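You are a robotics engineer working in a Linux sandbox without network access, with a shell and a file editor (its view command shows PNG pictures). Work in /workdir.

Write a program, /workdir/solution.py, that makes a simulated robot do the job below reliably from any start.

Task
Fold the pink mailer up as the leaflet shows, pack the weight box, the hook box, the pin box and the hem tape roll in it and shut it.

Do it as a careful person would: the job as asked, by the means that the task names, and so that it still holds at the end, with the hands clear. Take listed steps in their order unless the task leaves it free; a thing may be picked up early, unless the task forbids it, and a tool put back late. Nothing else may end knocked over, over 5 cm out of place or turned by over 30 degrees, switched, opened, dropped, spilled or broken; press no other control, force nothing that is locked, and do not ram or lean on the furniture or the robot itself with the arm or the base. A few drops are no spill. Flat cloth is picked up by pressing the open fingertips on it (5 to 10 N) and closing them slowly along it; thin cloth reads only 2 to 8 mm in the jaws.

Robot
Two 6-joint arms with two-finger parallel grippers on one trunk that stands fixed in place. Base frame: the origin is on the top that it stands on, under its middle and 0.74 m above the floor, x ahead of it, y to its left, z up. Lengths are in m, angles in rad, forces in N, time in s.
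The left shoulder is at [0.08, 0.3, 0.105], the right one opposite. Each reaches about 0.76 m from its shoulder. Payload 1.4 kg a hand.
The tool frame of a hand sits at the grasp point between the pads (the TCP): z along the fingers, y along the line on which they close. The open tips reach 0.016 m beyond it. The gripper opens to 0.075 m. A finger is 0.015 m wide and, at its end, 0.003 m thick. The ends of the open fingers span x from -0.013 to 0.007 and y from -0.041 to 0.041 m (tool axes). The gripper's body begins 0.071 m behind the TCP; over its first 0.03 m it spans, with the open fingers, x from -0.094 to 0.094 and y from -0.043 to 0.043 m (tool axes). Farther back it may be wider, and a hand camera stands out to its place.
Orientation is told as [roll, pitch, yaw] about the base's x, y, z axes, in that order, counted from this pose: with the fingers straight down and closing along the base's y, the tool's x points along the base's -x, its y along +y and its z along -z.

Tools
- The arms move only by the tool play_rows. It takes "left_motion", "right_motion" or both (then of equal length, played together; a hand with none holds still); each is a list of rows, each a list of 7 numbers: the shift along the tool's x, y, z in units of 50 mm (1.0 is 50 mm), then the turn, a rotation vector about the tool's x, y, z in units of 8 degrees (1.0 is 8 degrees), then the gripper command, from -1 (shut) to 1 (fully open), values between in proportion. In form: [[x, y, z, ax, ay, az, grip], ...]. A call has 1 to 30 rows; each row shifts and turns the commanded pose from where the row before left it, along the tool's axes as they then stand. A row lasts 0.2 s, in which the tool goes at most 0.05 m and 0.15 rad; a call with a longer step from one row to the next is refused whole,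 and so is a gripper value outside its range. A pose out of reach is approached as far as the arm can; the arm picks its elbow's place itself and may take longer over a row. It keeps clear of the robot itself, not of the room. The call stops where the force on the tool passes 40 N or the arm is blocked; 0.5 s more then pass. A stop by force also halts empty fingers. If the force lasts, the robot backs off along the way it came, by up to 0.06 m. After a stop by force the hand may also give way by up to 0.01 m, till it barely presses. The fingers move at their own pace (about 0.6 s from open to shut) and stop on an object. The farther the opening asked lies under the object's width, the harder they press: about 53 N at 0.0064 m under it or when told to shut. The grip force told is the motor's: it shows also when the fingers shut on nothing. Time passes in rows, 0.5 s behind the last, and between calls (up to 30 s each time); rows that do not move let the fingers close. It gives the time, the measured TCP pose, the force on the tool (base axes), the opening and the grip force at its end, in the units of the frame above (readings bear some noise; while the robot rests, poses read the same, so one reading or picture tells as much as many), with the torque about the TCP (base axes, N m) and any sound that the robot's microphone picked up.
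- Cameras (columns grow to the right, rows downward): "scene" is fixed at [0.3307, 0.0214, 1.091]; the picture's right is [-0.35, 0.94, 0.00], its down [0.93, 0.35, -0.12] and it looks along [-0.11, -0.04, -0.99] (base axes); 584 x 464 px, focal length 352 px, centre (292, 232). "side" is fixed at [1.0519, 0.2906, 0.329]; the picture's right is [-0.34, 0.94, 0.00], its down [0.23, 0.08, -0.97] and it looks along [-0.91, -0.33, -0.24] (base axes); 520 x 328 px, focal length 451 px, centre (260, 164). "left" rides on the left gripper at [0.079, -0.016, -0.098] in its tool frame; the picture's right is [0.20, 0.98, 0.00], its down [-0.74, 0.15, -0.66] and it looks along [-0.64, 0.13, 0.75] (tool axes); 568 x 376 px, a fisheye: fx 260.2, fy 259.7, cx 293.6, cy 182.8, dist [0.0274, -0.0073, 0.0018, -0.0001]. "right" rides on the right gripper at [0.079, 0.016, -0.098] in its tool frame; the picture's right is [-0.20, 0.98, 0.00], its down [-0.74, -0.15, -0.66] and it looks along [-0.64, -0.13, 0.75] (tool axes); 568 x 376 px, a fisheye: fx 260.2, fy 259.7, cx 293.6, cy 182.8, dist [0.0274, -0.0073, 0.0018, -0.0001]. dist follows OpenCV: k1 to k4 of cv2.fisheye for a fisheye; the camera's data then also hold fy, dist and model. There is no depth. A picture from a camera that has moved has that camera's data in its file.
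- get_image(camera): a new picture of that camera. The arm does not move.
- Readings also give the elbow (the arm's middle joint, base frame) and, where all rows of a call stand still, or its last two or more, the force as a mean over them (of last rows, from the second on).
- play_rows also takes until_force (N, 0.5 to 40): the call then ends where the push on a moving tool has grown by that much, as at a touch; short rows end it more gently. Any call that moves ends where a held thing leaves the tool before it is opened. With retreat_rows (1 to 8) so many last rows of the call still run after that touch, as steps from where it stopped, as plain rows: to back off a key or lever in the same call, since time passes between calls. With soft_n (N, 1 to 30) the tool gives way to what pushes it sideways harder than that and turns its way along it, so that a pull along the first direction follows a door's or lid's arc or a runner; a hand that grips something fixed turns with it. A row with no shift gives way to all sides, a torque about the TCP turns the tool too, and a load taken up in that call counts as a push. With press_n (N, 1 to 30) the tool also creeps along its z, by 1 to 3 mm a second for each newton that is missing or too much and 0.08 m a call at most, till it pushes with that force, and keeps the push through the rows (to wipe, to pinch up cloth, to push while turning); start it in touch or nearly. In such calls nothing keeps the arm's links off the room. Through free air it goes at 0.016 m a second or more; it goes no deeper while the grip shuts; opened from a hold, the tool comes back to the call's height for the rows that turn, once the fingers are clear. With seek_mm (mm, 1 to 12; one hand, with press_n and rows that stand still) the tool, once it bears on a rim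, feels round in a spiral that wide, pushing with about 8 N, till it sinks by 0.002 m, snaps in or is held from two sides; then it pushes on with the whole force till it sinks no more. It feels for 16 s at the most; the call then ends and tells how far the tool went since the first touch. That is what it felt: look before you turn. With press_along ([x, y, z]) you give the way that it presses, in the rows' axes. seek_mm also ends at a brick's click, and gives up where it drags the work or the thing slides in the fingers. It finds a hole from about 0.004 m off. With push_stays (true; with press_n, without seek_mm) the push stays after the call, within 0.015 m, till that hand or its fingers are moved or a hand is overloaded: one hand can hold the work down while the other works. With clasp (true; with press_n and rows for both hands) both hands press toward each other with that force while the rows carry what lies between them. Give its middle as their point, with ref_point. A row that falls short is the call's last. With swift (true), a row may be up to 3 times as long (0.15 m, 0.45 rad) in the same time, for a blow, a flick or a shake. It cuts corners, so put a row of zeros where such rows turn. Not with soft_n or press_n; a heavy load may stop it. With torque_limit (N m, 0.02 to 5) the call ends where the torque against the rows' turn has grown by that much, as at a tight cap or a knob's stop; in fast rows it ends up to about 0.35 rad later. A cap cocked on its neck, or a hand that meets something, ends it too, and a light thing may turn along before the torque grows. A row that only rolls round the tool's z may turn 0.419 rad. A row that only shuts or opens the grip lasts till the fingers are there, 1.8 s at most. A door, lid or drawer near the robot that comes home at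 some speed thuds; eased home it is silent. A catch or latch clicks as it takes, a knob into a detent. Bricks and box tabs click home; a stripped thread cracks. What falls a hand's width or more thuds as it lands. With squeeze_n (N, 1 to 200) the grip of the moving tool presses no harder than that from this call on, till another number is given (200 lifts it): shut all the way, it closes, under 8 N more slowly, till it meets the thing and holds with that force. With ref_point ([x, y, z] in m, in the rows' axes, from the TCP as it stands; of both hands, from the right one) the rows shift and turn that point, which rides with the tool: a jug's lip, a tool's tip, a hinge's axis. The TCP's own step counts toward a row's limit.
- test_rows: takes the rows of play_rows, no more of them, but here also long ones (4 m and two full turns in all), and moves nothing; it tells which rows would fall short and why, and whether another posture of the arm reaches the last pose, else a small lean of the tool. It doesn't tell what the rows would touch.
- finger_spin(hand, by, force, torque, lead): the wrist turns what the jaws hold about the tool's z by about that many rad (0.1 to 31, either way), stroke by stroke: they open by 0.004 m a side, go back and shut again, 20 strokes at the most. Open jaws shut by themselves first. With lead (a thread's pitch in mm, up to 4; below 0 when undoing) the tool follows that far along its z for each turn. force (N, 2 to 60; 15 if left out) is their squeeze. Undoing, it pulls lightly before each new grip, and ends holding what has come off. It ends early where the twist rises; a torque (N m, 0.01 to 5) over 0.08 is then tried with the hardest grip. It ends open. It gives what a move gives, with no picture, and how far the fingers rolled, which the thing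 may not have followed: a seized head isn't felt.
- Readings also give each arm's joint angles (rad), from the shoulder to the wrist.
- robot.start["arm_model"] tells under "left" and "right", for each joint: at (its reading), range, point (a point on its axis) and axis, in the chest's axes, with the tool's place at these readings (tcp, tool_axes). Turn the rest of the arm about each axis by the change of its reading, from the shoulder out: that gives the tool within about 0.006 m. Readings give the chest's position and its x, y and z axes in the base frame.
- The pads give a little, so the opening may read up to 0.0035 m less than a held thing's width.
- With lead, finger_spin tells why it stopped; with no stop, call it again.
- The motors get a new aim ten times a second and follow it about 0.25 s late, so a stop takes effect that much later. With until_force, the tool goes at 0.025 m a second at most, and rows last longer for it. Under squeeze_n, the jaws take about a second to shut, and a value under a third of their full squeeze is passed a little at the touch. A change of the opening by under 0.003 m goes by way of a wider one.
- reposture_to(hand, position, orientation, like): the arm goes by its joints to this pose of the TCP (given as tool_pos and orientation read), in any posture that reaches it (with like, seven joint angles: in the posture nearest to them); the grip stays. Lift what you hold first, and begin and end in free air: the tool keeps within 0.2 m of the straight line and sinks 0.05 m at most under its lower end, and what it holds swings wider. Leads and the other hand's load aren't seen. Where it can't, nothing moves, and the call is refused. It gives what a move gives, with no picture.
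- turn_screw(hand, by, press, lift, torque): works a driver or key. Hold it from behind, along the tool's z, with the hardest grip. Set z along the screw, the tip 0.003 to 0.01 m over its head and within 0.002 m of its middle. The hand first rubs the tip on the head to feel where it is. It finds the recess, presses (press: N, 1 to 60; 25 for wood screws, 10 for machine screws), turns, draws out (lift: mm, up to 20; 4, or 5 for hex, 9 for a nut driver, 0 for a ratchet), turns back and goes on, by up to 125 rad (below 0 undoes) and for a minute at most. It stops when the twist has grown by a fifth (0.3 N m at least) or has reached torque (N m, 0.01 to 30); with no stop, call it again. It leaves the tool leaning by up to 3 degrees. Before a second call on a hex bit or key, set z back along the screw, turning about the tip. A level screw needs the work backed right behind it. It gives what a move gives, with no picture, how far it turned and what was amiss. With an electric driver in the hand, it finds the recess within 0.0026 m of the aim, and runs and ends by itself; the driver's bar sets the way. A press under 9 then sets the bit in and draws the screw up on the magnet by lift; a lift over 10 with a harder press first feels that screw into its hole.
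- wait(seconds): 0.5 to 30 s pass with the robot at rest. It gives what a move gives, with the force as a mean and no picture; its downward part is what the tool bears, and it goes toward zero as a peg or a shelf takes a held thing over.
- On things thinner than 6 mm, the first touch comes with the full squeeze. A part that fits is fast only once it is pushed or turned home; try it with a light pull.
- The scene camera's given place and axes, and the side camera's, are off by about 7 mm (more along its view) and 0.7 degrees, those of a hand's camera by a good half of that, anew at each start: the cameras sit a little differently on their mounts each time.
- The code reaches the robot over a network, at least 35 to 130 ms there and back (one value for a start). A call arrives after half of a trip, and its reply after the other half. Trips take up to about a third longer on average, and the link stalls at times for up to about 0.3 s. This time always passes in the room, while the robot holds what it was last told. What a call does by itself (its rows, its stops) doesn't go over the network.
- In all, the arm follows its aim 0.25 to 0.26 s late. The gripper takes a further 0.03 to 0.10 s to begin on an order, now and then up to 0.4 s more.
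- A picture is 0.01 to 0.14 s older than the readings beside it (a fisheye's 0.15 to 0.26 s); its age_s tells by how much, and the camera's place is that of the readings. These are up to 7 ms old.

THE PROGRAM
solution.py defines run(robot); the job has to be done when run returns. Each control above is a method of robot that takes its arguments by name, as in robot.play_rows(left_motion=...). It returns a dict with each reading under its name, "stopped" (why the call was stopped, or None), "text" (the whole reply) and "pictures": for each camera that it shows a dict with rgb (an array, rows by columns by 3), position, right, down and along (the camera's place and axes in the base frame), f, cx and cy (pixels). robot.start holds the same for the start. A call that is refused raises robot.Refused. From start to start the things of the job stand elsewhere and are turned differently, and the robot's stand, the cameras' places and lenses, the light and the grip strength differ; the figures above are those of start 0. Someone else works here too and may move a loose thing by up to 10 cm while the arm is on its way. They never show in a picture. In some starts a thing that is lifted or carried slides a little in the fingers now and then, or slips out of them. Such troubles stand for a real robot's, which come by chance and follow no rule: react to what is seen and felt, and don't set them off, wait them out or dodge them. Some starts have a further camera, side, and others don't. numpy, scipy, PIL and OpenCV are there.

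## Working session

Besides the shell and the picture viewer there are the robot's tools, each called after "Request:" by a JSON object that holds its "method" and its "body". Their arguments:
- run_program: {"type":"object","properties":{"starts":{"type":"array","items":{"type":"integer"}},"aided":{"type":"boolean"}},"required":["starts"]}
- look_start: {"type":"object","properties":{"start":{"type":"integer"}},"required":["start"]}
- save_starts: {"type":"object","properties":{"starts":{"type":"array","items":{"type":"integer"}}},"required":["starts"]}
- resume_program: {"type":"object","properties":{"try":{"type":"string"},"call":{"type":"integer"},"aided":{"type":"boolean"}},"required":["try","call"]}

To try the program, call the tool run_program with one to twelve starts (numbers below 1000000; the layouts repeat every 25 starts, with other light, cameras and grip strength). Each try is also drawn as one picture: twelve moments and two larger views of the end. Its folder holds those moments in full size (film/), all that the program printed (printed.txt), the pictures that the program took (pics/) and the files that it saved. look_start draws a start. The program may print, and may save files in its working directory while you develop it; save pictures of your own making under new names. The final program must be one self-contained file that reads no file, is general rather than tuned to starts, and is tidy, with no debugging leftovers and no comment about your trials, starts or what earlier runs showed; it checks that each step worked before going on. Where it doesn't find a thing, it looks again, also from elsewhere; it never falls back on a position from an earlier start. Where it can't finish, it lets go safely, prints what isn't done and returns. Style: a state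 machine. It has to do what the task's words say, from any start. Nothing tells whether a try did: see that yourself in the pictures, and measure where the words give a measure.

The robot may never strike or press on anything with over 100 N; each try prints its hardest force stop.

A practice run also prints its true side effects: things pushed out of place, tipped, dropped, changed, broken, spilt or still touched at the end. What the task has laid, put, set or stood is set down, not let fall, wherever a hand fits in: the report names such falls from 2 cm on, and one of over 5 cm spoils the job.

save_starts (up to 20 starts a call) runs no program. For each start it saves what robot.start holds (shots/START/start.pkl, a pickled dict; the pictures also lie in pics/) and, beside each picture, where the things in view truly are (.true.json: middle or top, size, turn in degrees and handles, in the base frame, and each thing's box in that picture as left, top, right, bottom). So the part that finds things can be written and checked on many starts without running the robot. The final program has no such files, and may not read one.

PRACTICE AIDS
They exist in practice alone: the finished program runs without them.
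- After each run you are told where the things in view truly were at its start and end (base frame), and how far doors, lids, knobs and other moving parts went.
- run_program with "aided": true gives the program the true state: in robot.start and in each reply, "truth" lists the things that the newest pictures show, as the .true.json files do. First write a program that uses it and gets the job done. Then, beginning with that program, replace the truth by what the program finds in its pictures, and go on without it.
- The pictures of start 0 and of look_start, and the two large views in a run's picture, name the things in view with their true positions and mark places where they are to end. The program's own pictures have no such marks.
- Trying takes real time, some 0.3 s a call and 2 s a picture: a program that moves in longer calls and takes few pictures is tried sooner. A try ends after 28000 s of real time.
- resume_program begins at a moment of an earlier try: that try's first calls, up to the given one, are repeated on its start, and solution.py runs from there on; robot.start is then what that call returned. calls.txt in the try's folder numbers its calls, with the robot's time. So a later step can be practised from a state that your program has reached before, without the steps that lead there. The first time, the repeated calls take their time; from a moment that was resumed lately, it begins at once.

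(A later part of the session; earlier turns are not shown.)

```bash
cd /workdir/src; cat a_geometry.py b_arm.py c_mailer.py
```

```text
"""Fold the pink mailer, pack the four sewing notions into it and shut it.

Lengths are in millimetres and converted only where the robot is called.
"""
import cv2
import numpy as np
from scipy.spatial.transform import Rotation

SIDES = ('left', 'right')
OTHER = {'left': 'right', 'right': 'left'}
EX, EY, EZ = np.eye(3)
DOWN = np.diag([-1.0, 1.0, -1.0])


class Trouble(Exception):
    """A step could not be carried out."""


# ---------------------------------------------------------------- geometry

def vec(*values):
    return np.array(values, float)


def unit(v):
    v = np.asarray(v, float)
    return v / np.linalg.norm(v)


def sind(degrees):
    return np.sin(np.radians(degrees))


def cosd(degrees):
    return np.cos(np.radians(degrees))


def wrap(degrees):
    return (degrees + 180) % 360 - 180


def turn(rotation_vector):
    return cv2.Rodrigues(np.asarray(rotation_vector, float))[0]


def turn_vector(matrix):
    return Rotation.from_matrix(matrix).as_rotvec()


def about(axis, degrees):
    return turn(np.asarray(axis, float) * np.radians(degrees))


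def about_axis(index, radians):
    """Rotations about the x, y or z axis for an array of angles."""
    radians = np.asarray(radians, float)
    i, j = (index + 1) % 3, (index + 2) % 3
    out = np.zeros(radians.shape + (3, 3))
    out[..., index, index] = 1
    out[..., i, i] = out[..., j, j] = np.cos(radians)
    out[..., j, i] = np.sin(radians)
    out[..., i, j] = -np.sin(radians)
    return out


def lean(heading, tilt, camera):
    """Tool axes with the fingers tilted from straight down toward a heading.

    Before the tilt, the hand's camera stands out toward the heading `camera`.
    """
    return about([sind(heading), -cosd(heading), 0], tilt) @ about(EZ, camera + 180) @ DOWN


class Frame:
    """A rigid placement: axes R and origin p."""

    def __init__(self, R=np.eye(3), p=(0, 0, 0)):
        self.R, self.p = np.array(R, float), np.array(p, float)

    @staticmethod
    def flat(x, y, yaw):
        return Frame(about(EZ, yaw), (x, y, 0))

    @property
    def yaw(self):
        return np.degrees(np.arctan2(self.R[1, 0], self.R[0, 0]))

    def __call__(self, points):
        return np.asarray(points, float) @ self.R.T + self.p

    def __matmul__(self, other):
        return Frame(self.R @ other.R, self(other.p))

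    def inverse(self):
        return Frame(self.R.T, -self.R.T @ self.p)

    def local(self, points):
        return (np.asarray(points, float) - self.p) @ self.R


# ---------------------------------------------------------------- the arms
# Joints: heading, shoulder, elbow, wrist pitch, wrist yaw, roll.

BASE = {'left': vec(60, 300, 0), 'right': vec(60, -300, 0)}
MIRROR = {'left': -1, 'right': 1}
SHOULDER = vec(20, 0, 105)
UPPER_ARM = 264.0
FOREARM = vec(-60, 0, 245)
WRIST = 74.0
HAND = vec(44, 0, 166)
LOW = vec(-2.1, -1.53, 0.04, -1.535, -1.535, -2.059)
HIGH = vec(2.1, 2.05, 3.05, 1.535, 1.535, 2.059)
STIFFNESS = vec(80, 80, 80, 10, 10, 10) * 1000
DRAG = np.radians([0.22, 0.5, 0.5, 0.4, 0.38, 0.4])
FULL_GAP = 75.0
TIP = vec(-1, 0, 16)
POST_RADIUS = 32.0
FEET = [(Frame(p=base), vec(-42, -99, 0), vec(42, 99, 57)) for base in BASE.values()]


def link_frames(side, joints):
    """Axes and origins of turret, upper arm, forearm, wrist and tool."""
    q = np.atleast_2d(joints)
    turret = about_axis(2, q[:, 0])
    upper, fore, wrist = (turret @ about_axis(1, q[:, 1:k].sum(1)) for k in (2, 3, 4))
    tool = wrist @ about_axis(0, q[:, 4]) @ about_axis(2, q[:, 5])
    shoulder = BASE[side] + turret @ SHOULDER
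    elbow = shoulder + upper[:, :, 2] * UPPER_ARM
    pitch = elbow + fore @ FOREARM
    tcp = pitch + wrist[:, :, 2] * WRIST + tool @ HAND
    return [(turret, shoulder), (upper, shoulder), (fore, elbow), (wrist, pitch), (tool, tcp)]


def tool_frame(side, joints):
    R, p = link_frames(side, joints)[-1]
    return Frame(R[0], p[0])


def joint_axes(side, joints):
    """For each posture, the direction of each joint's axis and a point on it, and the fingertips' place."""
    _, (upper, shoulder), (_, elbow), (wrist, pitch), (tool, tcp) = link_frames(side, joints)
    centre, level = pitch + wrist[:, :, 2] * WRIST, upper[:, :, 1]
    return (np.stack([0 * level + EZ, level, level, level, wrist[:, :, 0], tool[:, :, 2]], 1),
            np.stack([0 * level + BASE[side], shoulder, elbow, pitch, centre, centre], 1), tcp + tool @ TIP)


def tip_motion(side, joints):
    """For each posture, how the fingertips move with each joint (6 by 3)."""
    axes, places, tips = joint_axes(side, joints)
    return np.cross(axes, tips[:, None] - places)


def wrist_reach(joints):
    """How far out from the arm's foot the wrist's centre is."""
    q = np.cumsum(np.atleast_2d(joints)[:, 1:4], 1)
    return (SHOULDER[0] + UPPER_ARM * np.sin(q[:, 0]) + FOREARM[2] * np.sin(q[:, 1]) + FOREARM[0] * np.cos(q[:, 1])
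            + WRIST * np.sin(q[:, 2]))


def solve_joints(side, R, p):
    """Joints for tool poses, and how far (rad) each posture is inside the limits."""
    R, p = np.reshape(R, (-1, 3, 3)), np.reshape(p, (-1, 3))
    centre = p - R @ HAND - BASE[side]
    heading = np.arctan2(centre[:, 1], centre[:, 0])
    local = about_axis(2, -heading) @ R
    pitch = np.arctan2(local[:, 0, 2], local[:, 2, 2])
    pitch = (pitch + 1) % (2 * np.pi) - 1
    yaw = -np.arcsin(np.clip(local[:, 1, 2], -1, 1))
    rest = about_axis(0, -yaw) @ about_axis(1, -pitch) @ local
    roll = np.arctan2(rest[:, 1, 0], rest[:, 0, 0])
    out = np.hypot(centre[:, 0], centre[:, 1]) - WRIST * np.sin(pitch) - SHOULDER[0]
    up = centre[:, 2] - WRIST * np.cos(pitch) - SHOULDER[2]
    fore = np.linalg.norm(FOREARM)
    cosine = (out ** 2 + up ** 2 - UPPER_ARM ** 2 - fore ** 2) / (2 * UPPER_ARM * fore)
    bend = np.arccos(np.clip(cosine, -1, 1))
    shoulder = np.arctan2(out, up) - np.arctan2(fore * np.sin(bend), UPPER_ARM + fore * np.cos(bend))
    elbow = bend + np.arctan2(-FOREARM[0], FOREARM[2])
    q = np.column_stack([heading, shoulder, elbow, pitch - shoulder - elbow, yaw, roll])
    room = np.minimum(q - LOW, HIGH - q).min(1)
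    return q, np.min([room, 2 * (0.97 - cosine), (np.hypot(centre[:, 0], centre[:, 1]) - 70) / 200], 0)


def finger_balls():
    balls = []
    for z, thick, back in ((13, 4, -8), (7, 5, -12), (0, 6, -19), (-8, 7, -27), (-17, 10, -36),
                           (-28, 14, -47), (-41, 19, -60), (-56, 26, -82)):
        r = thick / 2
        count = int(np.ceil((7 - back - thick) / max(1.3 * thick, 9))) + 1
        balls += [(x, r, z, r) for x in np.linspace(back + r, 7 - r, count)]
    return np.array(balls + [(-86, 9, -65, 9), (-86, 20, -65, 9), (-1, 20, -65, 8)], float)


FINGER = finger_balls()
PALM = np.array([(x, y, -83, 14) for x in (-81, -56, -31, -7) for y in (-30, 0, 30)]
                + [(-44, 0, -115, 31), (-44, 0, -148, 32), (-82, 0, -108, 17)], float)
CAMERA = np.array([(x, 0.12 * x + 5, -118, 8) for x in (-2, 14, 30, 46, 62)] + [(86, 17, -110, 19)], float)
LINKS = [np.array(balls, float) for balls in (
    [(-20, 0, -80, 40), (-15, 0, -40, 40), (0, 18, 0, 38), (0, -18, 0, 38)],
    [(0, 0, z, 36) for z in (45, 90, 135, 180, 222)] + [(0, 16, 264, 38), (0, -16, 264, 38)],
    [(-40, 0, 25, 40)] + [(-60, 0, z, 33) for z in (60, 105, 150, 195)] + [(-60, 12, 245, 35), (-60, -12, 245, 35)],
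    [(-20, 0, 35, 34), (-45, 0, 74, 35), (-5, 0, 70, 33)])]
FINGER_COUNT = 2 * len(FINGER)
HAND_COUNT = FINGER_COUNT + len(PALM) + len(CAMERA)
RADII = np.concatenate([part[:, 3] for part in [FINGER, FINGER, PALM, CAMERA] + LINKS])
MARGINS = np.concatenate([0.17 * (TIP[2] - FINGER[:, 2])] * 2 + [np.full(len(RADII) - FINGER_COUNT, 15.0)])
MOVING = np.r_[0:HAND_COUNT, HAND_COUNT + len(LINKS[0]):len(RADII)]
BEHIND_HAND = MOVING[HAND_COUNT:]
OUTER = np.flatnonzero(np.r_[np.tile(np.isin(FINGER[:, 2], (13, -17, -41, -56)), 2), np.ones(len(RADII) - FINGER_COUNT)])


def hand_balls(side, gaps):
    """Centres, in the tool's frame, of the balls that stand for a hand, for each finger gap."""
    finger = FINGER[:, :3] + np.reshape(gaps, (-1, 1, 1)) / 2 * EY
    fixed = np.vstack([PALM[:, :3], CAMERA[:, :3] * [1, MIRROR[side], 1]])
    return np.concatenate([finger, finger * [1, -1, 1], np.broadcast_to(fixed, (len(finger),) + fixed.shape)], 1)


def arm_balls(side, joints, gaps):
    """Centres of the balls that stand for an arm, for each posture."""
    frames = link_frames(side, joints)
    parts = [hand_balls(side, gaps)] + [link[:, :3] for link in LINKS]
    return np.concatenate([part @ R.transpose(0, 2, 1) + p[:, None]
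                           for part, (R, p) in zip(parts, frames[-1:] + frames[:-1])], 1)


def ball_gaps(a, a_radii, b, b_radii):
    """The least gap between two sets of balls, for each posture."""
    square = (a ** 2).sum(-1)[..., :, None] + (b ** 2).sum(-1)[..., None, :] - 2 * a @ np.swapaxes(b, -1, -2)
    return (np.sqrt(np.maximum(square, 0)) - a_radii[:, None] - b_radii).min((-1, -2))


def robot_gaps(balls, other_balls=None):
    """The least gap to the camera post, the arm's own turret and the other arm's postures."""
    balls, radii = balls[:, OUTER], RADII[OUTER]
    post = (np.hypot(balls[..., 0], balls[..., 1]) - radii - POST_RADIUS).min(-1)
    hand, turret = OUTER < HAND_COUNT, (OUTER >= HAND_COUNT) & (OUTER < HAND_COUNT + len(LINKS[0]) + len(LINKS[1]))
    gaps = np.minimum(post, ball_gaps(balls[:, hand], radii[hand], balls[:, turret], radii[turret]))
    for other in () if other_balls is None else other_balls:
        gaps = np.minimum(gaps, ball_gaps(balls, radii, other[OUTER], radii))
    return gaps


# ---------------------------------------------------------------- the mailer
# Its frame: the origin under the floor's middle, x along the front wall, y toward the lid.

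CARD = 3.0
HALF_LENGTH, HALF_WIDTH = 98.0, 64.0
EAR_HINGE, WING_HINGE = 95.0, 87.0
TOP_HINGE, INNER_HINGE, FLAP_END = 163.5, 170.5, 233.0
LID_HINGE, TUCK_HINGE = 129.3, 254.0
END = {'left': -1, 'right': 1}


class Panel:
    """A piece of card: its outline on the flat blank and the crease that carries it."""

    def __init__(self, outline, parent=None, hinge=(0, 0), outward=(1, 0)):
        self.outline = np.column_stack([np.array(outline, float), np.full(len(outline), CARD / 2)])
        self.rim = np.vstack([np.linspace(a, b, int(np.linalg.norm(b - a) / 30) + 1, endpoint=False)
                              for a, b in zip(self.outline, np.roll(self.outline, -1, 0))])
        self.parent = parent
        self.hinge = vec(*hinge, CARD / 2)
        self.outward = vec(*outward, 0)
        self.axis = np.cross(self.outward, EZ)
        self.low, self.high = self.outline.min(0) - EZ * CARD / 2, self.outline.max(0) + EZ * CARD / 2


def rectangle(x0, x1, y0, y1):
    return [(x0, y0), (x1, y0), (x1, y1), (x0, y1)]


def symmetric(half):
    return half + [(-x, y) for x, y in reversed(half)]


def cut_blank():
    panels = {
        'floor': Panel(rectangle(-HALF_LENGTH, HALF_LENGTH, -HALF_WIDTH, HALF_WIDTH)),
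        'front wall': Panel(symmetric([(EAR_HINGE, -HALF_WIDTH), (EAR_HINGE, -128.5), (10.5, -128.5), (8.5, -122),
                                       (3.5, -118.5)]), 'floor', (0, -HALF_WIDTH), (0, -1)),
        'back wall': Panel(rectangle(-EAR_HINGE, EAR_HINGE, HALF_WIDTH, LID_HINGE),
                           'floor', (0, HALF_WIDTH), (0, 1)),
        'lid': Panel(rectangle(-WING_HINGE, WING_HINGE, LID_HINGE, TUCK_HINGE),
                     'back wall', (0, LID_HINGE), (0, 1)),
        'tuck flap': Panel(symmetric([(80, TUCK_HINGE), (80, 288), (77, 300), (69, 309), (57, 312)]),
                           'lid', (0, TUCK_HINGE), (0, 1)),
    }
    ear = [(EAR_HINGE, 67.5), (152, 67.5), (152, 111), (128, 126), (EAR_HINGE, 127)]
    wing = [(WING_HINGE, 131), (97, 135), (107, 142), (118, 154), (137, 186), (137, 228), (WING_HINGE, 247)]
    for side, s in END.items():
        def add(name, outline, parent, hinge):
            panels[f'{side} {name}'] = Panel([(s * x, y) for x, y in outline], parent, (s * hinge, 0), (s, 0))
        add('front ear', [(x, -y) for x, y in ear], 'front wall', EAR_HINGE)
        add('back ear', ear, 'back wall', EAR_HINGE)
        add('outer wall', rectangle(HALF_LENGTH, TOP_HINGE, -66, 66), 'floor', HALF_LENGTH)
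        add('wall top', rectangle(TOP_HINGE, INNER_HINGE, -62, 62), f'{side} outer wall', TOP_HINGE)
        add('inner wall', rectangle(INNER_HINGE, FLAP_END, -61.5, 61.5), f'{side} wall top', INNER_HINGE)
        add('lid wing', wing, 'lid', WING_HINGE)
    return panels


PANELS = cut_blank()
CREASES = list(PANELS)[1:]


def spring_back(peak):
    """The angle at which a crease comes to rest after a fold as far as `peak`."""
    return 0.55 * max(0.0, peak - 12)


def crease_torque(name, angle):
    """What it takes (N mm) to fold a crease this far for the first time."""
    panel = PANELS[name]
    pinched = 50 * max(0, angle - 134) if name in ('front wall', 'back wall') else 0
    return 1.3 * np.ptp(panel.outline @ panel.axis) * np.radians(angle - spring_back(angle)) + pinched


class Mailer:
    """Where the mailer lies and how far (degrees) each crease is folded."""

    def __init__(self, frame, angles=None):
        self.frame = frame
        self.angles = {**dict.fromkeys(CREASES, 0.0), **(angles or {})}

    def folded(self, angles):
        return Mailer(self.frame, {**self.angles, **angles})

    def panel_frames(self):
        """For each panel, the placement that takes its flat outline to where it is."""
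        frames = {'floor': self.frame}
        for name in CREASES:
            panel = PANELS[name]
            R = about(panel.axis, self.angles[name])
            frames[name] = frames[panel.parent] @ Frame(R, panel.hinge - R @ panel.hinge)
        return frames

    def moved(self, frame):
        return Mailer(frame, self.angles)

    def rim_points(self):
        return np.vstack([frame(PANELS[name].rim) for name, frame in self.panel_frames().items()])

    def blocks(self, without=()):
        return [(frame, PANELS[name].low, PANELS[name].high)
                for name, frame in self.panel_frames().items() if name not in without]

    def halo(self, names, margin):
        frames = self.panel_frames()
        return [(frames[name], PANELS[name].low - margin, PANELS[name].high + margin) for name in names]


def block_gaps(balls, radii, blocks):
    """The least gap between balls and blocks (placement, low corner, high corner); below zero where they overlap."""
    points = np.ascontiguousarray(balls.reshape(-1, 3).T, np.float32)
    gaps = np.full(points.shape[1], np.inf, np.float32)
    for frame, low, high in blocks:
        middle, half = (high + low) / 2 + frame.p @ frame.R, (high - low) / 2
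        beyond = np.abs(np.float32(frame.R.T) @ points - np.float32(middle)[:, None]) - np.float32(half)[:, None]
        gaps = np.minimum(gaps, np.sqrt((np.maximum(beyond, 0) ** 2).sum(0)) + np.minimum(beyond.max(0), 0))
    return (gaps.reshape(balls.shape[:-1]) - radii).min(-1)
```

```bash
cd /workdir/src; cat d_motion.py e_plan.py
```

```text
# ---------------------------------------------------------------- moving

ROW_TURN = 0.115
FAST, STEADY, SLOW = 38.0, 10.0, 4.0


class Aim:
    """A tool pose to pass through, with the finger gap, the pace (mm a row) and the fingertips' push (N)."""

    def __init__(self, pose, gap, step=STEADY, push=(0, 0, 0)):
        self.pose, self.gap, self.step, self.push = pose, gap, step, np.array(push, float)


def between(start, end, share):
    """The tool pose a share of the way from one to another, the fingertips going straight."""
    R = start.R @ turn(turn_vector(start.R.T @ end.R) * share)
    return Frame(R, start(TIP) * (1 - share) + end(TIP) * share - R @ TIP)


def row_count(start, end, step, swing=ROW_TURN):
    distance = max(np.linalg.norm(end.p - start.p), np.linalg.norm(end(TIP) - start(TIP)))
    return max(1, int(np.ceil(max(distance / step, np.linalg.norm(turn_vector(start.R.T @ end.R)) / swing))))


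def rows_needed(last, aim):
    return max(row_count(last.pose, aim.pose, aim.step), int(np.linalg.norm(aim.push - last.push) / 3))


def blend(last, aim, count):
    return [Aim(between(last.pose, aim.pose, share), last.gap + (aim.gap - last.gap) * share, aim.step,
                last.push + (aim.push - last.push) * share) for share in np.arange(1, count + 1) / count]


def joint_line(a, b, step=0.07):
    return np.linspace(a, b, int(np.abs(b - a).max() / step) + 2)


def joints_of(side, pose):
    return solve_joints(side, pose.R, pose.p)[0][0]


class Rig:
    """The two arms. Poses are true ones: the joints' bias, drag and give are made up for."""

    def __init__(self, robot):
        self.robot = robot
        self.reply = robot.start
        self.bias = {side: np.zeros(6) for side in SIDES}
        self.slack = {side: np.zeros(6) for side in SIDES}
        self.sent, self.told = {}, {}
        for side in SIDES:
            self.take_over(side, min(FULL_GAP, self.gap(side)))
        self.random = np.random.default_rng(0)

    def take_over(self, side, gap):
        self.sent[side] = self.read(side)
        self.told[side] = Aim(self.pose(side), gap)

    def read(self, side):
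        R = Rotation.from_euler('xyz', self.reply[f'{side}_orientation']).as_matrix() @ DOWN
        return Frame(R, 1000 * np.array(self.reply[f'{side}_tool_pos']))

    def gap(self, side):
        return 1000 * self.reply[f'{side}_finger_gap']

    def joints(self, side):
        return joints_of(side, self.read(side)) + self.bias[side]

    def pose(self, side):
        return tool_frame(side, self.joints(side))

    def balls(self, side):
        return arm_balls(side, self.joints(side), self.gap(side))

    def call(self, name, **arguments):
        try:
            return getattr(self.robot, name)(**arguments)
        except self.robot.Refused as refusal:
            raise Trouble(f'{name} was refused: {refusal}')

    def rest(self, seconds=0.5):
        self.reply = self.call('wait', seconds=seconds)

    def rows(self, side, way):
        """One aim for each row of a way."""
        return [row for last, aim in zip([self.told[side]] + way, way) for row in blend(last, aim, rows_needed(last, aim))]

    def paired_rows(self, aims):
        """Rows that bring both hands to their aims at the same time."""
        count = max(rows_needed(self.told[side], aim) for side, aim in aims.items())
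        return {side: blend(self.told[side], aim, count) for side, aim in aims.items()}

    def command(self, side, aim):
        """The pose to ask for so that the soft, dragging joints come to rest at the aim."""
        q = joints_of(side, aim.pose)
        self.slack[side] = np.clip(self.slack[side] + 3 * (q - joints_of(side, self.told[side].pose)) / DRAG, -1, 1)
        self.told[side] = aim
        give = tip_motion(side, q)[0] @ aim.push / STIFFNESS
        return tool_frame(side, np.clip(q - self.bias[side] + DRAG * self.slack[side] + give, LOW, HIGH))

    def play(self, rows, **options):
        """Play rows of aims for one hand or both; the shorter list waits at its end."""
        motions = {side: [] for side in rows}
        for k in range(max(map(len, rows.values()))):
            aims = {side: some[min(k, len(some) - 1)] for side, some in rows.items()}
            goals = {side: self.command(side, aim) for side, aim in aims.items()}
            for left in range(max(row_count(self.sent[side], goals[side], 48, 0.147) for side in rows), 0, -1):
                for side, aim in aims.items():
                    pose, self.sent[side] = self.sent[side], between(self.sent[side], goals[side], 1 / left)
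                    spin = np.degrees(turn_vector(pose.R.T @ self.sent[side].R))
                    grip = np.clip(2 * aim.gap / FULL_GAP - 1, -1, 1)
                    motions[side].append([float(v) for v in (*pose.local(self.sent[side].p) / 50, *spin / 8, grip)])
        for first in range(0, max(map(len, motions.values())), 30):
            part = {f'{side}_motion': motion[first:first + 30] for side, motion in motions.items()}
            self.reply = self.call('play_rows', **part, **options)
            why = self.reply['stopped'] or next((key for key in self.reply if 'out of reach' in key), None)
            if why:
                for side in SIDES if self.reply['stopped'] else rows:
                    self.take_over(side, self.told[side].gap)
                raise Trouble(f'the arm was held up: {why}')

    def move(self, side, way, **options):
        self.play({side: self.rows(side, way)}, **options)

    def load(self, side):
        """The push (N) that would explain how far the fingertips are from where they were sent."""
        q = self.joints(side)
        torque = (joints_of(side, self.sent[side]) + self.bias[side] - q) * STIFFNESS
        noise = DRAG * STIFFNESS
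        motion = tip_motion(side, q)[0]
        return np.linalg.lstsq(motion / noise[:, None], torque / noise, rcond=None)[0]

    def clearance(self, side, joints, gap, blocks, other=None):
        """Gaps to the table and the things on it, and to the robot, for each posture."""
        balls = arm_balls(side, joints, gap)
        things = block_gaps(balls[:, MOVING], RADII[MOVING], blocks)
        return things, robot_gaps(balls, self.balls(OTHER[side]) if other is None else other)

    def route(self, side, start, goal, gap, blocks, margin=18.0):
        """Postures that lead through free air from one posture to another."""
        ends = self.clearance(side, np.array([start, goal]), gap, blocks)

        def free(a, b):
            q = joint_line(a, b)
            away = [np.abs(q - end).max(1) * 120 for end in (start, goal)]
            for gaps, at_ends, wanted in zip(self.clearance(side, q, gap, blocks), ends, (margin, 25.0)):
                if (gaps < np.minimum(wanted, np.minimum(at_ends[0] + away[0] / 3, at_ends[1] + away[1] / 3) - 2)).any():
                    return False
            return wrist_reach(q).min() > 65

        def shifted(q, shifts):
            pose = tool_frame(side, q)
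            moved, room = solve_joints(side, [pose.R] * len(shifts), pose.p + np.array(shifts))
            return list(np.clip(moved, LOW + 0.03, HIGH - 0.03)[room > -0.3])

        if free(start, goal):
            return [start, goal]
        trees = []
        for end in (start, goal):
            back = -tool_frame(side, end).R[:, 2]
            ways = [way * reach for reach in (40, 90, 150) for way in (EZ, back, unit(EZ + back))]
            trees.append([[end]] + [[end, q] for q in shifted(end, ways) if free(end, q)])

        def length(chain):
            return np.abs(np.diff(chain, axis=0)).max(1).sum()

        for chain in sorted((a + b[::-1] for a in trees[0] for b in trees[1]), key=length)[1:40]:
            if all(free(a, b) for a, b in zip(chain, chain[1:])):
                return chain
        for attempt in range(300):
            via = start + (goal - start) * self.random.uniform(size=6) + self.random.normal(size=6) * 0.35
            via = np.clip(via - vec(0, 0.25, 0.2, 0, 0, 0), LOW + 0.1, HIGH - 0.1)
            via[2] = max(via[2], 0.7)
            if min(gaps[0] for gaps in self.clearance(side, via, gap, blocks)) < 25:
                continue
            reached = []
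            for tree in trees:
                nearest = sorted(tree, key=lambda chain: np.abs(chain[-1] - via).max())[:3]
                reached.append(next((chain + [via] for chain in nearest if free(chain[-1], via)), None))
                if reached[-1]:
                    tree.append(reached[-1])
            if all(reached):
                return reached[0] + reached[1][-2::-1]
        raise Trouble(f'no free way for the {side} arm')

    def travel_rows(self, side, goal, gap, blocks, margin=18.0):
        last = self.told[side].pose
        (start, end), room = solve_joints(side, [last.R, goal.R], [last.p, goal.p])
        if room[1] < 0:
            raise Trouble(f'a pose is out of the {side} arm\'s reach')
        widest = max(gap, self.told[side].gap)
        chain = self.route(side, np.clip(start, LOW + 0.01, HIGH - 0.01), end, widest, blocks, margin)
        way = []
        for a, b in zip(chain, chain[1:]):
            fine = [tool_frame(side, q) for q in joint_line(a, b, 0.015)]
            for here, ahead in zip(fine, fine[1:] + [None]):
                if ahead is None or row_count(last, ahead, FAST) > 1:
                    way.append(Aim(here, gap, FAST))
                    last = here
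        return self.rows(side, way)

    def travel(self, side, goal, gap, blocks, margin=18.0):
        self.play({side: self.travel_rows(side, goal, gap, blocks, margin)})


# ---------------------------------------------------------------- choosing postures

ANY_AXES = np.array([lean(heading, tilt, camera)
                     for tilt, count in ((0, 1), (12, 6), (24, 12), (36, 16), (48, 20), (60, 24))
                     for heading in np.arange(count) * 360 / count for camera in range(0, 360, 24)])


def shortfall(values, wanted, scale):
    return (np.maximum(0, wanted - values) / scale) ** 2


def at_tip(R, point):
    """The tool pose that has the middle between the fingertips at a point."""
    return Frame(R, point - R @ TIP)


def backed(side, pose, distance):
    """The pose drawn back along the fingers, leaning as far as the joints' limits make it."""
    tip = pose(TIP - EZ * distance)
    for _ in range(12):
        pose = tool_frame(side, np.clip(joints_of(side, at_tip(pose.R, tip)), LOW + 0.05, HIGH - 0.05))
    return pose


def cheapest_chain(states, costs, weights):
    """One state from each stage, so that the states' costs and the steps between them are least."""
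    total, back, last = None, [], None
    for stage, cost in zip(states, costs):
        keep = np.argsort(cost)[:min(450, np.isfinite(cost).sum())]
        if not len(keep):
            raise Trouble('a place is out of reach')
        here = stage[keep] * weights
        if last is None:
            total, came = cost[keep], None
        else:
            strides = ((last[:, None] - here) ** 2).sum(-1)
            steps = total[:, None] + strides + strides ** 2 / 5
            total, came = steps.min(0) + cost[keep], steps.argmin(0)
        back.append((keep, came))
        last = here
    index, chain = total.argmin(), []
    for keep, came in reversed(back):
        chain.append(keep[index])
        index = index if came is None else came[index]
    return chain[::-1], total.min()


class Stage:
    """Hand poses, in the mailer's frame, any of which would do at one moment of a stroke."""

    def __init__(self, side, axes, tips, blocks, gap=0.0, push=(0, 0, 0), bias=0.0, most=220):
        self.side, self.blocks, self.gap, self.push = side, blocks, gap, np.array(push, float)
        places = tips - axes @ TIP
        balls = hand_balls(side, gap) @ axes.transpose(0, 2, 1) + places[:, None]
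        cost = bias + shortfall(block_gaps(balls, (RADII + MARGINS)[:HAND_COUNT], blocks), 0, 2.5)
        self.axes, self.places, self.cost, self.most = axes, places, cost, most

    def pose(self, index):
        return Frame(self.axes[index], self.places[index])

    def rate(self, frame, room_blocks, others=None):
        """Joints for each pose with the mailer at a place, and how cramped each posture is."""
        side = self.side
        q, room = solve_joints(side, frame.R @ self.axes, frame(self.places))
        rough = np.where(room > 0.07, self.cost + shortfall(room, 0.3, 0.12), np.inf)
        keep = np.argsort(rough)[:min(self.most, (rough < rough.min() + 60).sum())]
        cost = np.full(len(q), np.inf)
        if len(keep):
            balls = arm_balls(side, q[keep], self.gap)
            gaps = np.minimum(block_gaps(balls[:, MOVING], (RADII + MARGINS)[MOVING], room_blocks),
                              block_gaps(frame.local(balls[:, BEHIND_HAND]), (RADII + MARGINS)[BEHIND_HAND], self.blocks))
            cost[keep] = rough[keep] + shortfall(gaps, 0, 2.5) + shortfall(robot_gaps(balls, others), 35, 5)
            if np.linalg.norm(self.push) > 2.5:
                asked = q[keep] + tip_motion(side, q[keep]) @ (frame.R @ self.push) / STIFFNESS
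                cost[keep] += shortfall(robot_gaps(arm_balls(side, asked, self.gap), others), 24, 4)
        return q, cost


def pointing(side, point, blocks, push=(0, 0, 0)):
    """The shut fingertips at a point, any way round that spares the wrist."""
    strain = (np.linalg.norm(np.cross(ANY_AXES @ HAND, push), axis=1) / 900) ** 2
    return Stage(side, ANY_AXES, point, blocks, 0.0, push, strain)


def pressing(side, point, blocks, push):
    """The shut fingertips bearing down on a point."""
    axes = ANY_AXES[ANY_AXES[:, 2, 2] < -cosd(30)]
    return Stage(side, axes, point + EZ * 3, blocks, 0.0, push, (np.linalg.norm(np.cross(axes @ HAND, EZ), axis=1) / 70) ** 2)


class Stroke:
    """The least cramped way through some stages, with the mailer at a place."""

    def __init__(self, stages, frame, room_blocks, others=None):
        self.side = stages[0].side
        states, costs = zip(*(stage.rate(frame, room_blocks, others) for stage in stages))
        self.chain, self.cost = cheapest_chain(states, costs, vec(3, 3, 3, 3, 3, 2.2))
        self.aims = [Aim(frame @ stage.pose(k), stage.gap, STEADY, frame.R @ stage.push) for stage, k in zip(stages, self.chain)]
        self.joints = np.array([q[k] for q, k in zip(states, self.chain)])
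        self.note = ' '.join(str(round(c[k])) for c, k in zip(costs, self.chain)) + ' ' + ' | '.join(d for d,_ in __import__('itertools').groupby(describe(a.pose.R) for a in self.aims))

    def balls(self, give=0.0):
        """The arm at each stage, shifted by `give` mm for each newton of its push (up to 4 N)."""
        shifts = np.array([aim.push * give * min(1, 4 / (np.linalg.norm(aim.push) + 0.1)) for aim in self.aims])
        return arm_balls(self.side, self.joints, [aim.gap for aim in self.aims]) + shifts[:, None]


def describe(R):
    z = R[:, 2]
    return '%d>%d c%d' % (round(np.degrees(np.arccos(-z[2]))), np.degrees(np.arctan2(z[1], z[0])), np.degrees(np.arctan2(R[1, 0], R[0, 0])))
```

```bash
cd /workdir/src; cat f_job.py g_job.py
```

```text
# ---------------------------------------------------------------- the folds, in the mailer's frame

BALANCE = vec(0, 50, 0)
FRICTION = 0.6
WINGS = ('left lid wing', 'right lid wing')

# Rolling in a side flap. Each stage gives the box's roll, the outer wall's angle, the angle of the two creases
# beyond it and the leading finger's place on the inner wall (along, depth); then either the hand's tilt and gap,
# or how far up the outer wall the trailing finger bears.
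FLAP_STAGES = [
    (10, -4, 0, 92, 30, 55, 0, 0),
    (10, -4, 0, 90, -22, 55, 0, 0),
    (10, -4, 0, 50, -21, 55, 0, 0),
    (7, 12, 6, 48, -9, 55, 0, 0),
    (0, 33, 14, 46, -3, 55, 0, 0),
    (0, 50, 26, 45, -2, 55, 20, 0),
    (0, 52, 40, 45, -2, 55, 58, 0),
    (0, 68, 44, 45, -2, 0, 0, 38),
    (0, 90, 46, 45, -2, 0, 0, 40),
    (0, 90, 60, 42, -2, 0, 0, 40),
    (0, 90, 73, 36, -2, 0, 0, 39),
    (0, 90, 84, 30, -2, 0, 0, 37),
]


def flap_parts(end):
    return [f'{end} {part}' for part in ('outer wall', 'wall top', 'inner wall')]


def end_parts(end):
    return flap_parts(end) + [f'{end} front ear', f'{end} back ear']


class Grip:
    """A pinch on a standing panel: the hand's pose in the mailer's frame once the creases are at the angles."""

    def __init__(self, panel, angles, pose):
        self.panel, self.angles, self.pose = panel, angles, pose

    def found(self, mailer):
        """The hand's pose for taking hold of the panel as it stands; a wall turns to the fingers by itself."""
        wanted = Mailer(Frame(), self.angles).panel_frames()[self.panel]
        pose = mailer.panel_frames()[self.panel] @ wanted.inverse() @ self.pose
        return pose if 'ear' in self.panel else at_tip(mailer.frame.R @ self.pose.R, pose(TIP))


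def front_grips(angle):
    """Grips on the front wall; a positive tilt leans the hand toward the nearer end."""
    hinge = Frame(about(EX, 90 - angle), (0, -HALF_WIDTH, 0))
    return [Grip('front wall', {'front wall': angle}, hinge @ at_tip(lean(180 * (x > 0), tilt, camera), vec(x, 0, 36)))
            for x in (-50, 50) for tilt in (-30, -15, 0, 15, 30) for camera in (0, 180)]


def ear_grips(end):
    ear = f'{end} back ear'
    return [Grip(ear, {'back wall': 91, ear: 90}, at_tip(lean(90, tilt, -90), vec(END[end] * EAR_HINGE, 24, 26)))
            for tilt in (15, 25, 35)]


def end_grips(end):
    wall = f'{end} outer wall'
    return [Grip(wall, {wall: 90}, at_tip(lean(90, tilt, camera), vec(END[end] * 94.5, y, 32)))
            for y in (-25, 0, 25) for tilt in (-15, 0, 15, 30) for camera in (-90, 90)]


FRONT_GRIPS = front_grips(86)
STEEP_GRIPS = front_grips(102)
EAR_GRIPS = {end: ear_grips(end) for end in SIDES}
END_GRIPS = {end: end_grips(end) for end in SIDES}


def gripping(side, grips, shape, push=(0, 0, 0)):
    """The grips as one stage."""
    panel = grips[0].panel
    held = end_parts(panel.split()[0]) if 'outer' in panel else [panel]
    axes, tips = np.array([grip.pose.R for grip in grips]), np.array([grip.pose(TIP) for grip in grips])
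    return Stage(side, axes, tips, shape.folded(grips[0].angles).blocks(held), 20.0, push)


def riding(side, shape, panel, point, force=None, halo=()):
    """The fingertips at a place on the flat blank, carried along by a panel; force is added to what the crease needs."""
    part, frame = PANELS[panel], shape.panel_frames()[panel]
    if force is not None:
        force += crease_torque(panel, shape.angles[panel]) / ((point - part.hinge) @ part.outward)
    return pointing(side, frame(point), shape.blocks() + shape.halo(halo, 12), frame.R[:, 2] * (force or 0))


def wall_stages(shape, wall):
    """Stages that get under a wall, push it over and down, and let it spring back; and what the holder keeps clear of.

    The way in under the back wall is at the lid's far corner, and from there down behind the rising lid.
    """
    back = wall == 'back wall'

    def bent(angle):
        """The lid bends back where it meets the holding hand."""
        return shape.folded({wall: angle, 'lid': -1.25 * max(0, angle - 103) * back})

    def behind(angle, depth, pushing=True):
        force = back * np.interp(angle, (60, 100, 130), (1, 2, 7)) if pushing else None
        return riding('right', bent(angle), wall, vec(48, 113 * PANELS[wall].outward[1], depth), force)

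    if back:
        path = [(0, 0, 112, 285, 25), (0, 0, 106, 280, -20), (0, 0, 74, 254, -22), (18, 12, 72, 246, -12),
                (34, 18, 68, 215, -12), (48, 12, 60, 170, -12)]
        entry = [riding('right', shape.folded({wall: angle, 'lid': lid}), 'lid', vec(*point)) for angle, lid, *point in path]
    else:
        path = [(0, 48, -150, 25), (0, 48, -146, -20), (0, 48, -121, -24), (30, 48, -114, -14)]
        entry = [riding('right', shape.folded({wall: angle}), wall, vec(*point)) for angle, *point in path]
    over = [behind(*stop) for stop in ((65, -5), (90, -5), (115, -3), (133, -3), (140, -4), (146, -4), (152, -4))]
    away = [behind(*stop, False) for stop in ((135, -9), (105, -9), (80, -35))]
    clear = bent(110).blocks() + bent(150).blocks(('lid', 'tuck flap') + WINGS)
    return entry + over + away, pressing('left', vec(45, -13, CARD) if back else vec(35, 22, CARD), clear, -EZ * 10)


def ear_stages(shape, ear, peak=145):
    """Stages that lead the fingertips down behind an ear and round its crease, low enough not to tip its wall."""
    x, y = PANELS[ear].outward[0], PANELS[PANELS[ear].parent].outward[1]
    start = shape.angles[ear]

    def behind(angle, depth, height, force=None):
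        point = vec(x * 139, y * (HALF_WIDTH + height), depth)
        return riding(ear.split()[0], shape.folded({ear: angle}), ear, point, force, WINGS)

    angles = np.linspace(start, peak, int((peak - start) / 22) + 2)
    pushes = [behind(angle, -5, np.interp(angle, (70, 120), (15, 32)), 0) for angle in angles[1:]]
    return [behind(start, -18, 25)] + pushes + [behind(peak - 20, -7, 50), behind(peak - 40, -7, 80)]


def rolled(end, roll):
    """The mailer's frame with one end raised, the other end's crease staying on the table."""
    pivot, R = vec(-END[end] * HALF_LENGTH, 0, 0), about(EY, -END[end] * roll)
    return Frame(R, pivot - R @ pivot)


def flap_stages(shape, side):
    """Stages that lift a side flap, stand its outer wall up with one finger and roll its inner wall in with the other."""
    (outer, top, inner), end, stages = flap_parts(side), END[side], []
    ways = [(y, sway, camera) for y in (-20, 0, 20) for sway in (-30, -15, 0, 15, 30) for camera in (-90, 90)]
    ys, sways, _ = np.array(ways).T
    for roll, wall, curl, along, depth, tilt, gap, height in FLAP_STAGES:
        state = shape.moved(rolled(side, roll)).folded({outer: wall, top: curl, inner: curl})
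        frames = state.panel_frames()
        leading = frames[inner](vec(end * (INNER_HINGE + along), 0, depth))
        force = crease_torque(inner, curl) / along
        push = frames[inner].R[:, 2] * force
        if height:
            span = leading - frames[outer](vec(end * (HALF_LENGTH + height), 0, -2))
            tilt, gap = np.degrees(np.arctan2(span[2], -end * span[0])), np.linalg.norm(span) - 4
            torque = crease_torque(outer, wall) - force * (along + 65 * cosd(2 * curl))
            push = push + frames[outer].R[:, 2] * max(0, torque) / height
        axes = np.array([lean(90 + 90 * end, tilt, camera) @ about(EY, sway) for _, sway, camera in ways])
        tips = leading + vec(end * cosd(tilt), 0, -sind(tilt)) * (gap / 2 + 2) + axes[:, :, 2] * 3 + ys[:, None] * EY
        stages.append(Stage(side, axes, tips, state.blocks(end_parts(side)), gap, push, (sways / 35) ** 2 + (ys / 40) ** 2))
    return stages


# ---------------------------------------------------------------- the job

REST_POSE = {side: Frame(lean(0, 10, 180), (330, -MIRROR[side] * 300, 150)) for side in SIDES}
REGRIP = 60.0
DWELL = 8.0


class Job:
    def __init__(self, rig, edge, tray, mailer):
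        self.rig, self.edge, self.tray, self.mailer = rig, edge, tray, mailer
        self.hold = None

    @property
    def shape(self):
        return self.mailer.moved(Frame())

    @property
    def room(self):
        return [(self.edge, vec(-2000, 0, -100), vec(2000, 2000, 0)), self.tray] + FEET

    def go(self, side, pose, gap=0.0):
        self.rig.travel(side, pose, gap, self.room + self.mailer.blocks())

    def park(self, side):
        if np.linalg.norm(self.rig.told[side].pose.p - REST_POSE[side].p) > 5:
            self.go(side, REST_POSE[side], self.rig.told[side].gap)

    def withdraw(self, side, distance=40.0):
        told = self.rig.told[side]
        self.rig.move(side, [Aim(told.pose, told.gap), Aim(backed(side, told.pose, distance), told.gap, 20)])

    def stroke(self, stages):
        """The way through the stages from where the mailer lies, clear of the other arm as it stands."""
        stroke = Stroke(stages, self.mailer.frame, self.room, self.rig.balls(OTHER[stages[0].side]))
        print('   stroke', stroke.side, round(stroke.cost), stroke.note)
        return stroke

    def press(self, side, aim):
        """Set the shut fingertips down and bear on the card."""
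        self.go(side, Frame(p=EZ * 21) @ aim.pose)
        down = Frame(p=-EZ * 8) @ aim.pose
        self.rig.move(side, [Aim(down, 0, SLOW), Aim(down, 0, SLOW, aim.push[2] * EZ)])

    # ---- where to work

    def crowding(self, shape, centres, yaw):
        """How badly the mailer would fit at each centre: clear of the tray and the robot, and safe on the table."""
        turned = Frame.flat(0, 0, yaw)
        points = turned(shape.rim_points()) + centres[:, None]
        raised = points[:, points[0, :, 2] > 6]
        robot = np.minimum(np.linalg.norm(raised[..., :2], axis=-1).min(1) - POST_RADIUS, block_gaps(raised, 0, FEET))
        tray = block_gaps(points, 0, [self.tray])
        inside = np.minimum(*(self.edge.local(centres + turned(point))[:, 1] for point in (vec(0, -20, 0), BALANCE)))
        return shortfall(robot, 20, 3) + shortfall(tray, 14, 2.5) + shortfall(inside, 42, 3)

    def station(self, usual, stages, holding, give=0.0):
        """The place, near the usual one, where both hands have most room; and the strokes of worker and holder there."""
        here, shape, places = self.mailer.frame, self.shape, []
        grid = np.mgrid[-80:81:20, -100:101:20, 0:1].reshape(3, -1).T + vec(*usual[:2], 0)
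        for yaw in usual[2] + np.arange(-45, 46, 15):
            away = ((grid[:, :2] - usual[:2]) ** 2).sum(1) / 30 ** 2 + ((yaw - usual[2]) / 12) ** 2
            places += [(8 + cost, Frame.flat(*centre[:2], yaw)) for cost, centre in zip(self.crowding(shape, grid, yaw) + away, grid)]
        places = [(self.crowding(shape, here.p[None], here.yaw)[0] / 2, here)] + sorted(places, key=lambda place: place[0])[:60]
        best, tried = (np.inf,), 0
        for prior, frame in places:
            if best[0] < prior + 18:
                break
            tried += 1
            try:
                work = Stroke(stages, frame, self.room)
                if prior + work.cost < best[0]:
                    hold = Stroke([holding], frame, self.room, work.balls(give))
                    best = min(best, (prior + work.cost + hold.cost, frame, work, hold), key=lambda choice: choice[0])
            except Trouble:
                continue
        if best[0] > 400:
            raise Trouble('there is no room for the hands')
        print('   station', tried, round(best[0]), best[1].p[:2], round(best[1].yaw % 360), 'work', round(best[2].cost), 'hold', round(best[3].cost))
        return best[1:]

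    def way_to(self, goal):
        """Places through which the mailer can slide and turn to a goal."""
        start = self.mailer.frame
        if goal is start:
            return [start]
        sweep = (goal.yaw - start.yaw + 120) % 360 - 120
        count = int(max(abs(sweep) / 15, np.linalg.norm(goal.p - start.p) / 40)) + 2
        yaws = start.yaw + np.linspace(0, sweep, count)[1:-1]
        grid = np.mgrid[-140:141:10, -140:141:10, 0:1].reshape(3, -1).T + goal.p
        grid = grid[self.edge.local(grid)[:, 1] > 40]
        costs = [self.crowding(self.shape, grid, yaw) + ((grid - goal.p) ** 2).sum(1) / 120 ** 2 for yaw in yaws]
        chain, cost = cheapest_chain([start.p[None]] + [grid] * len(yaws) + [goal.p[None]], [np.zeros(1)] + costs + [np.zeros(1)], 1 / 25)
        print('   way', round(cost))
        return [start] + [Frame.flat(*grid[k, :2], yaw) for k, yaw in zip(chain[1:], yaws)] + [goal]

    # ---- holding and carrying

    def take_hold(self, side, grip):
        """Pinch a panel and bring it to the grip's slope."""
        pose = grip.found(self.mailer)
        self.go(side, backed(side, pose, 48), 40)
        self.rig.move(side, [Aim(pose, 40, 12)])
        self.rig.move(side, [Aim(pose, 20), Aim(pose, 10), Aim(pose, 0), Aim(pose, 0), Aim(self.mailer.frame @ grip.pose, 0, 6)])
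        print('   gap', self.rig.gap(side))
        self.hold = (side, grip)
        self.mailer = self.mailer.folded(grip.angles)

    def carry(self, frames):
        side, grip = self.hold
        raised = [Aim(Frame(p=EZ * 2) @ frame @ grip.pose, 0, 18) for frame in frames]
        self.rig.move(side, raised + [Aim(frames[-1] @ grip.pose, 0)])
        self.mailer = self.mailer.moved(frames[-1])

    def let_go(self):
        if self.hold:
            (side, _), self.hold = self.hold, None
            pose = self.rig.told[side].pose
            self.rig.move(side, [Aim(pose, 0)] + [Aim(pose, 40)] * 3 + [Aim(backed(side, pose, 50), 40, 20)])
            self.look('let go')

    def legs(self, grips, frames, last_side, others):
        """Holds and the stretches of the way that they carry, with few changes of grip.

        The last hold may be asked to be a given hand's, and to keep clear of the other arm's postures.
        """
        holds = [(side, grip) for side in SIDES for grip in grips]
        stages = [gripping(side, grips, self.shape) for side in SIDES]
        costs = [np.hstack([stage.rate(frame, self.room)[1] for stage in stages]) for frame in frames]
        ahead = np.hstack([stage.rate(frames[-1], self.room, others)[1] + (0 if last_side in (stage.side, None) else np.inf)
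                           for stage in stages])
        choices = []
        for cost in costs[::-1]:
            best = (ahead + cost).argmin()
            changed = REGRIP + ahead[best] + cost[best]
            choices.insert(0, (best, changed < ahead))
            ahead = cost + np.minimum(changed, ahead)
        now, legs = holds.index(self.hold) if self.hold in holds else None, []
        for frame, (best, change) in zip(frames, choices):
            if legs:
                legs[-1][1].append(frame)
            if now is None or change[now]:
                now = best
            if not legs or legs[-1][0] != holds[now]:
                legs.append((holds[now], [frame]))
        print('   legs', np.round(ahead.min()), [(s, describe(g.pose.R), g.pose(TIP).round().tolist(), len(f)) for (s, g), f in legs])
        return legs

    def bring(self, grips, goal, last_side=None, others=None):
        """Slide and turn the mailer to a goal, and keep hold of it."""
        for hold, stretch in self.legs(grips, self.way_to(goal), last_side, others):
            if hold != self.hold:
                self.let_go()
                self.park(OTHER[hold[0]])
                self.take_hold(*hold)
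            if len(stretch) > 1:
                self.park(OTHER[hold[0]])
                self.carry(stretch)
                self.look('carried')

    # ---- the folds

    def drag_to_edge(self):
        """Slide the blank till the front wall juts out over the table's edge."""
        here, base = self.edge.local(self.mailer.frame.p), self.edge.local(BASE['right'])
        goal = self.edge(vec(max(here[0], base[0] + 207), HALF_WIDTH + 16, 0))
        for attempt in range(4):
            frame = self.mailer.frame
            shift = frame.local(goal)
            if np.linalg.norm(shift) < 9:
                return
            points = BALANCE + unit(shift) * 60 + EZ * CARD + np.outer((0, 1), shift)
            push = unit(shift) * 10 * FRICTION - EZ * 7
            first, last = self.stroke([pressing('left', point, self.shape.blocks(), push) for point in points]).aims
            self.press('left', first)
            way, gone = frame.R @ unit(shift), 0.0
            while (goal - self.mailer.frame.p) @ way > 4 and self.mailer.frame.local(first.pose(TIP) + way * gone)[1] > -58:
                gone += min(40, 1.3 * (goal - self.mailer.frame.p) @ way + 3)
                R = between(first.pose, last.pose, min(1, gone / np.linalg.norm(shift))).R
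                self.rig.move('left', [Aim(self.rig.told['left'].pose, 0, push=first.push),
                                       Aim(at_tip(R, first.pose(TIP) + way * gone - EZ * 8), 0, 6, first.push)])
                self.look('dragging', self.mailer.moved(Frame(p=way * 30) @ self.mailer.frame))
            self.rig.move('left', [Aim(self.rig.told['left'].pose, 0, push=-EZ * 3)])
            self.withdraw('left', 30)
            self.look('dragged')

    def fold_wall(self, wall):
        """The left hand pins the floor while the right hand pushes the wall over, then presses it down to set it."""
        stages, holding = wall_stages(self.shape, wall)
        self.park('right')
        work = Stroke(stages, self.mailer.frame, self.room)
        hold = Stroke([holding], self.mailer.frame, self.room, work.balls()[4:-3])
        print('   press', round(hold.cost), hold.note)
        self.press('left', hold.aims[0])
        aims = self.stroke(stages).aims
        self.go('right', aims[0].pose)
        self.run('right', aims[1:-3])
        self.rig.rest(DWELL)
        self.look('held')
        self.run('right', aims[-3:])
        self.mailer = self.mailer.folded({wall: 85, 'lid': -35 if wall == 'back wall' else 0,
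                                          **{f'{end} {wall.split()[0]} ear': -22 for end in SIDES}})
        self.withdraw('left', 70)
        self.park('right')

    def raise_back_wall(self):
        goal, *_ = self.station(vec(215, -75, 230), *wall_stages(self.shape, 'back wall'))
        self.bring(FRONT_GRIPS + STEEP_GRIPS, goal)
        self.let_go()
        self.fold_wall('back wall')

    def fold_ear(self, ear, usual):
        side = ear.split()[0]
        goal, work, _ = self.station(usual, ear_stages(self.shape, ear), gripping(OTHER[side], FRONT_GRIPS, self.shape))
        self.bring(FRONT_GRIPS, goal, OTHER[side], work.balls())
        aims = self.stroke(ear_stages(self.shape, ear)).aims
        self.go(side, aims[0].pose)
        self.run(side, aims[1:-2])
        self.rig.rest(2)
        self.run(side, aims[-2:])
        self.mailer = self.mailer.folded({ear: 80})
        self.look('ear')

    def fold_flap(self, side, usual):
        holder = OTHER[side]
        first = self.mailer.angles[f'{holder} inner wall'] < 80
        grips, press = (EAR_GRIPS[holder], 9) if first else (END_GRIPS[holder], 0)
        shape = self.shape.folded(grips[0].angles)
        goal, work, _ = self.station(usual, flap_stages(shape, side), gripping(holder, grips, shape, -EZ * press), 8)
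        if first and goal is not self.mailer.frame:
            self.bring(FRONT_GRIPS, goal)
            goal = self.mailer.frame
        self.bring(grips, goal, holder, work.balls(8))
        grip = self.hold[1].pose
        self.rig.move(holder, [Aim(self.rig.told[holder].pose, 0, STEADY, -EZ * press)])
        self.look('pinned')
        frame, aims = self.mailer.frame, self.stroke(flap_stages(self.shape, side)).aims
        grip = frame.inverse() @ self.rig.told[holder].pose
        self.rig.move(holder, [Aim(frame @ rolled(side, FLAP_STAGES[0][0]) @ grip, 0, STEADY, -EZ * press)])
        self.go(side, aims[0].pose)
        for (roll, *_), aim in zip(FLAP_STAGES[1:], aims[1:]):
            hold = Aim(frame @ rolled(side, roll) @ grip, 0, STEADY, -EZ * press if press else -aim.push * (1, 1, 0))
            self.together({side: aim, holder: hold})
        for gap, sink in ((12, 0), (9.5, 0), (9.5, 4), (9.5, 8), (9.5, 12), (30, 4)):
            self.together({side: Aim(Frame(p=-EZ * sink) @ aims[-1].pose, gap, SLOW), holder: Aim(hold.pose, 0, STEADY, -EZ * press)})
        self.withdraw(side, 70)
        self.mailer = self.mailer.folded(dict.fromkeys(end_parts(side), 90))
        self.look('flap')

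    def together(self, aims):
        self.rig.play(self.rig.paired_rows(aims))

    def run(self, side, aims):
        self.rig.move(side, aims)
```

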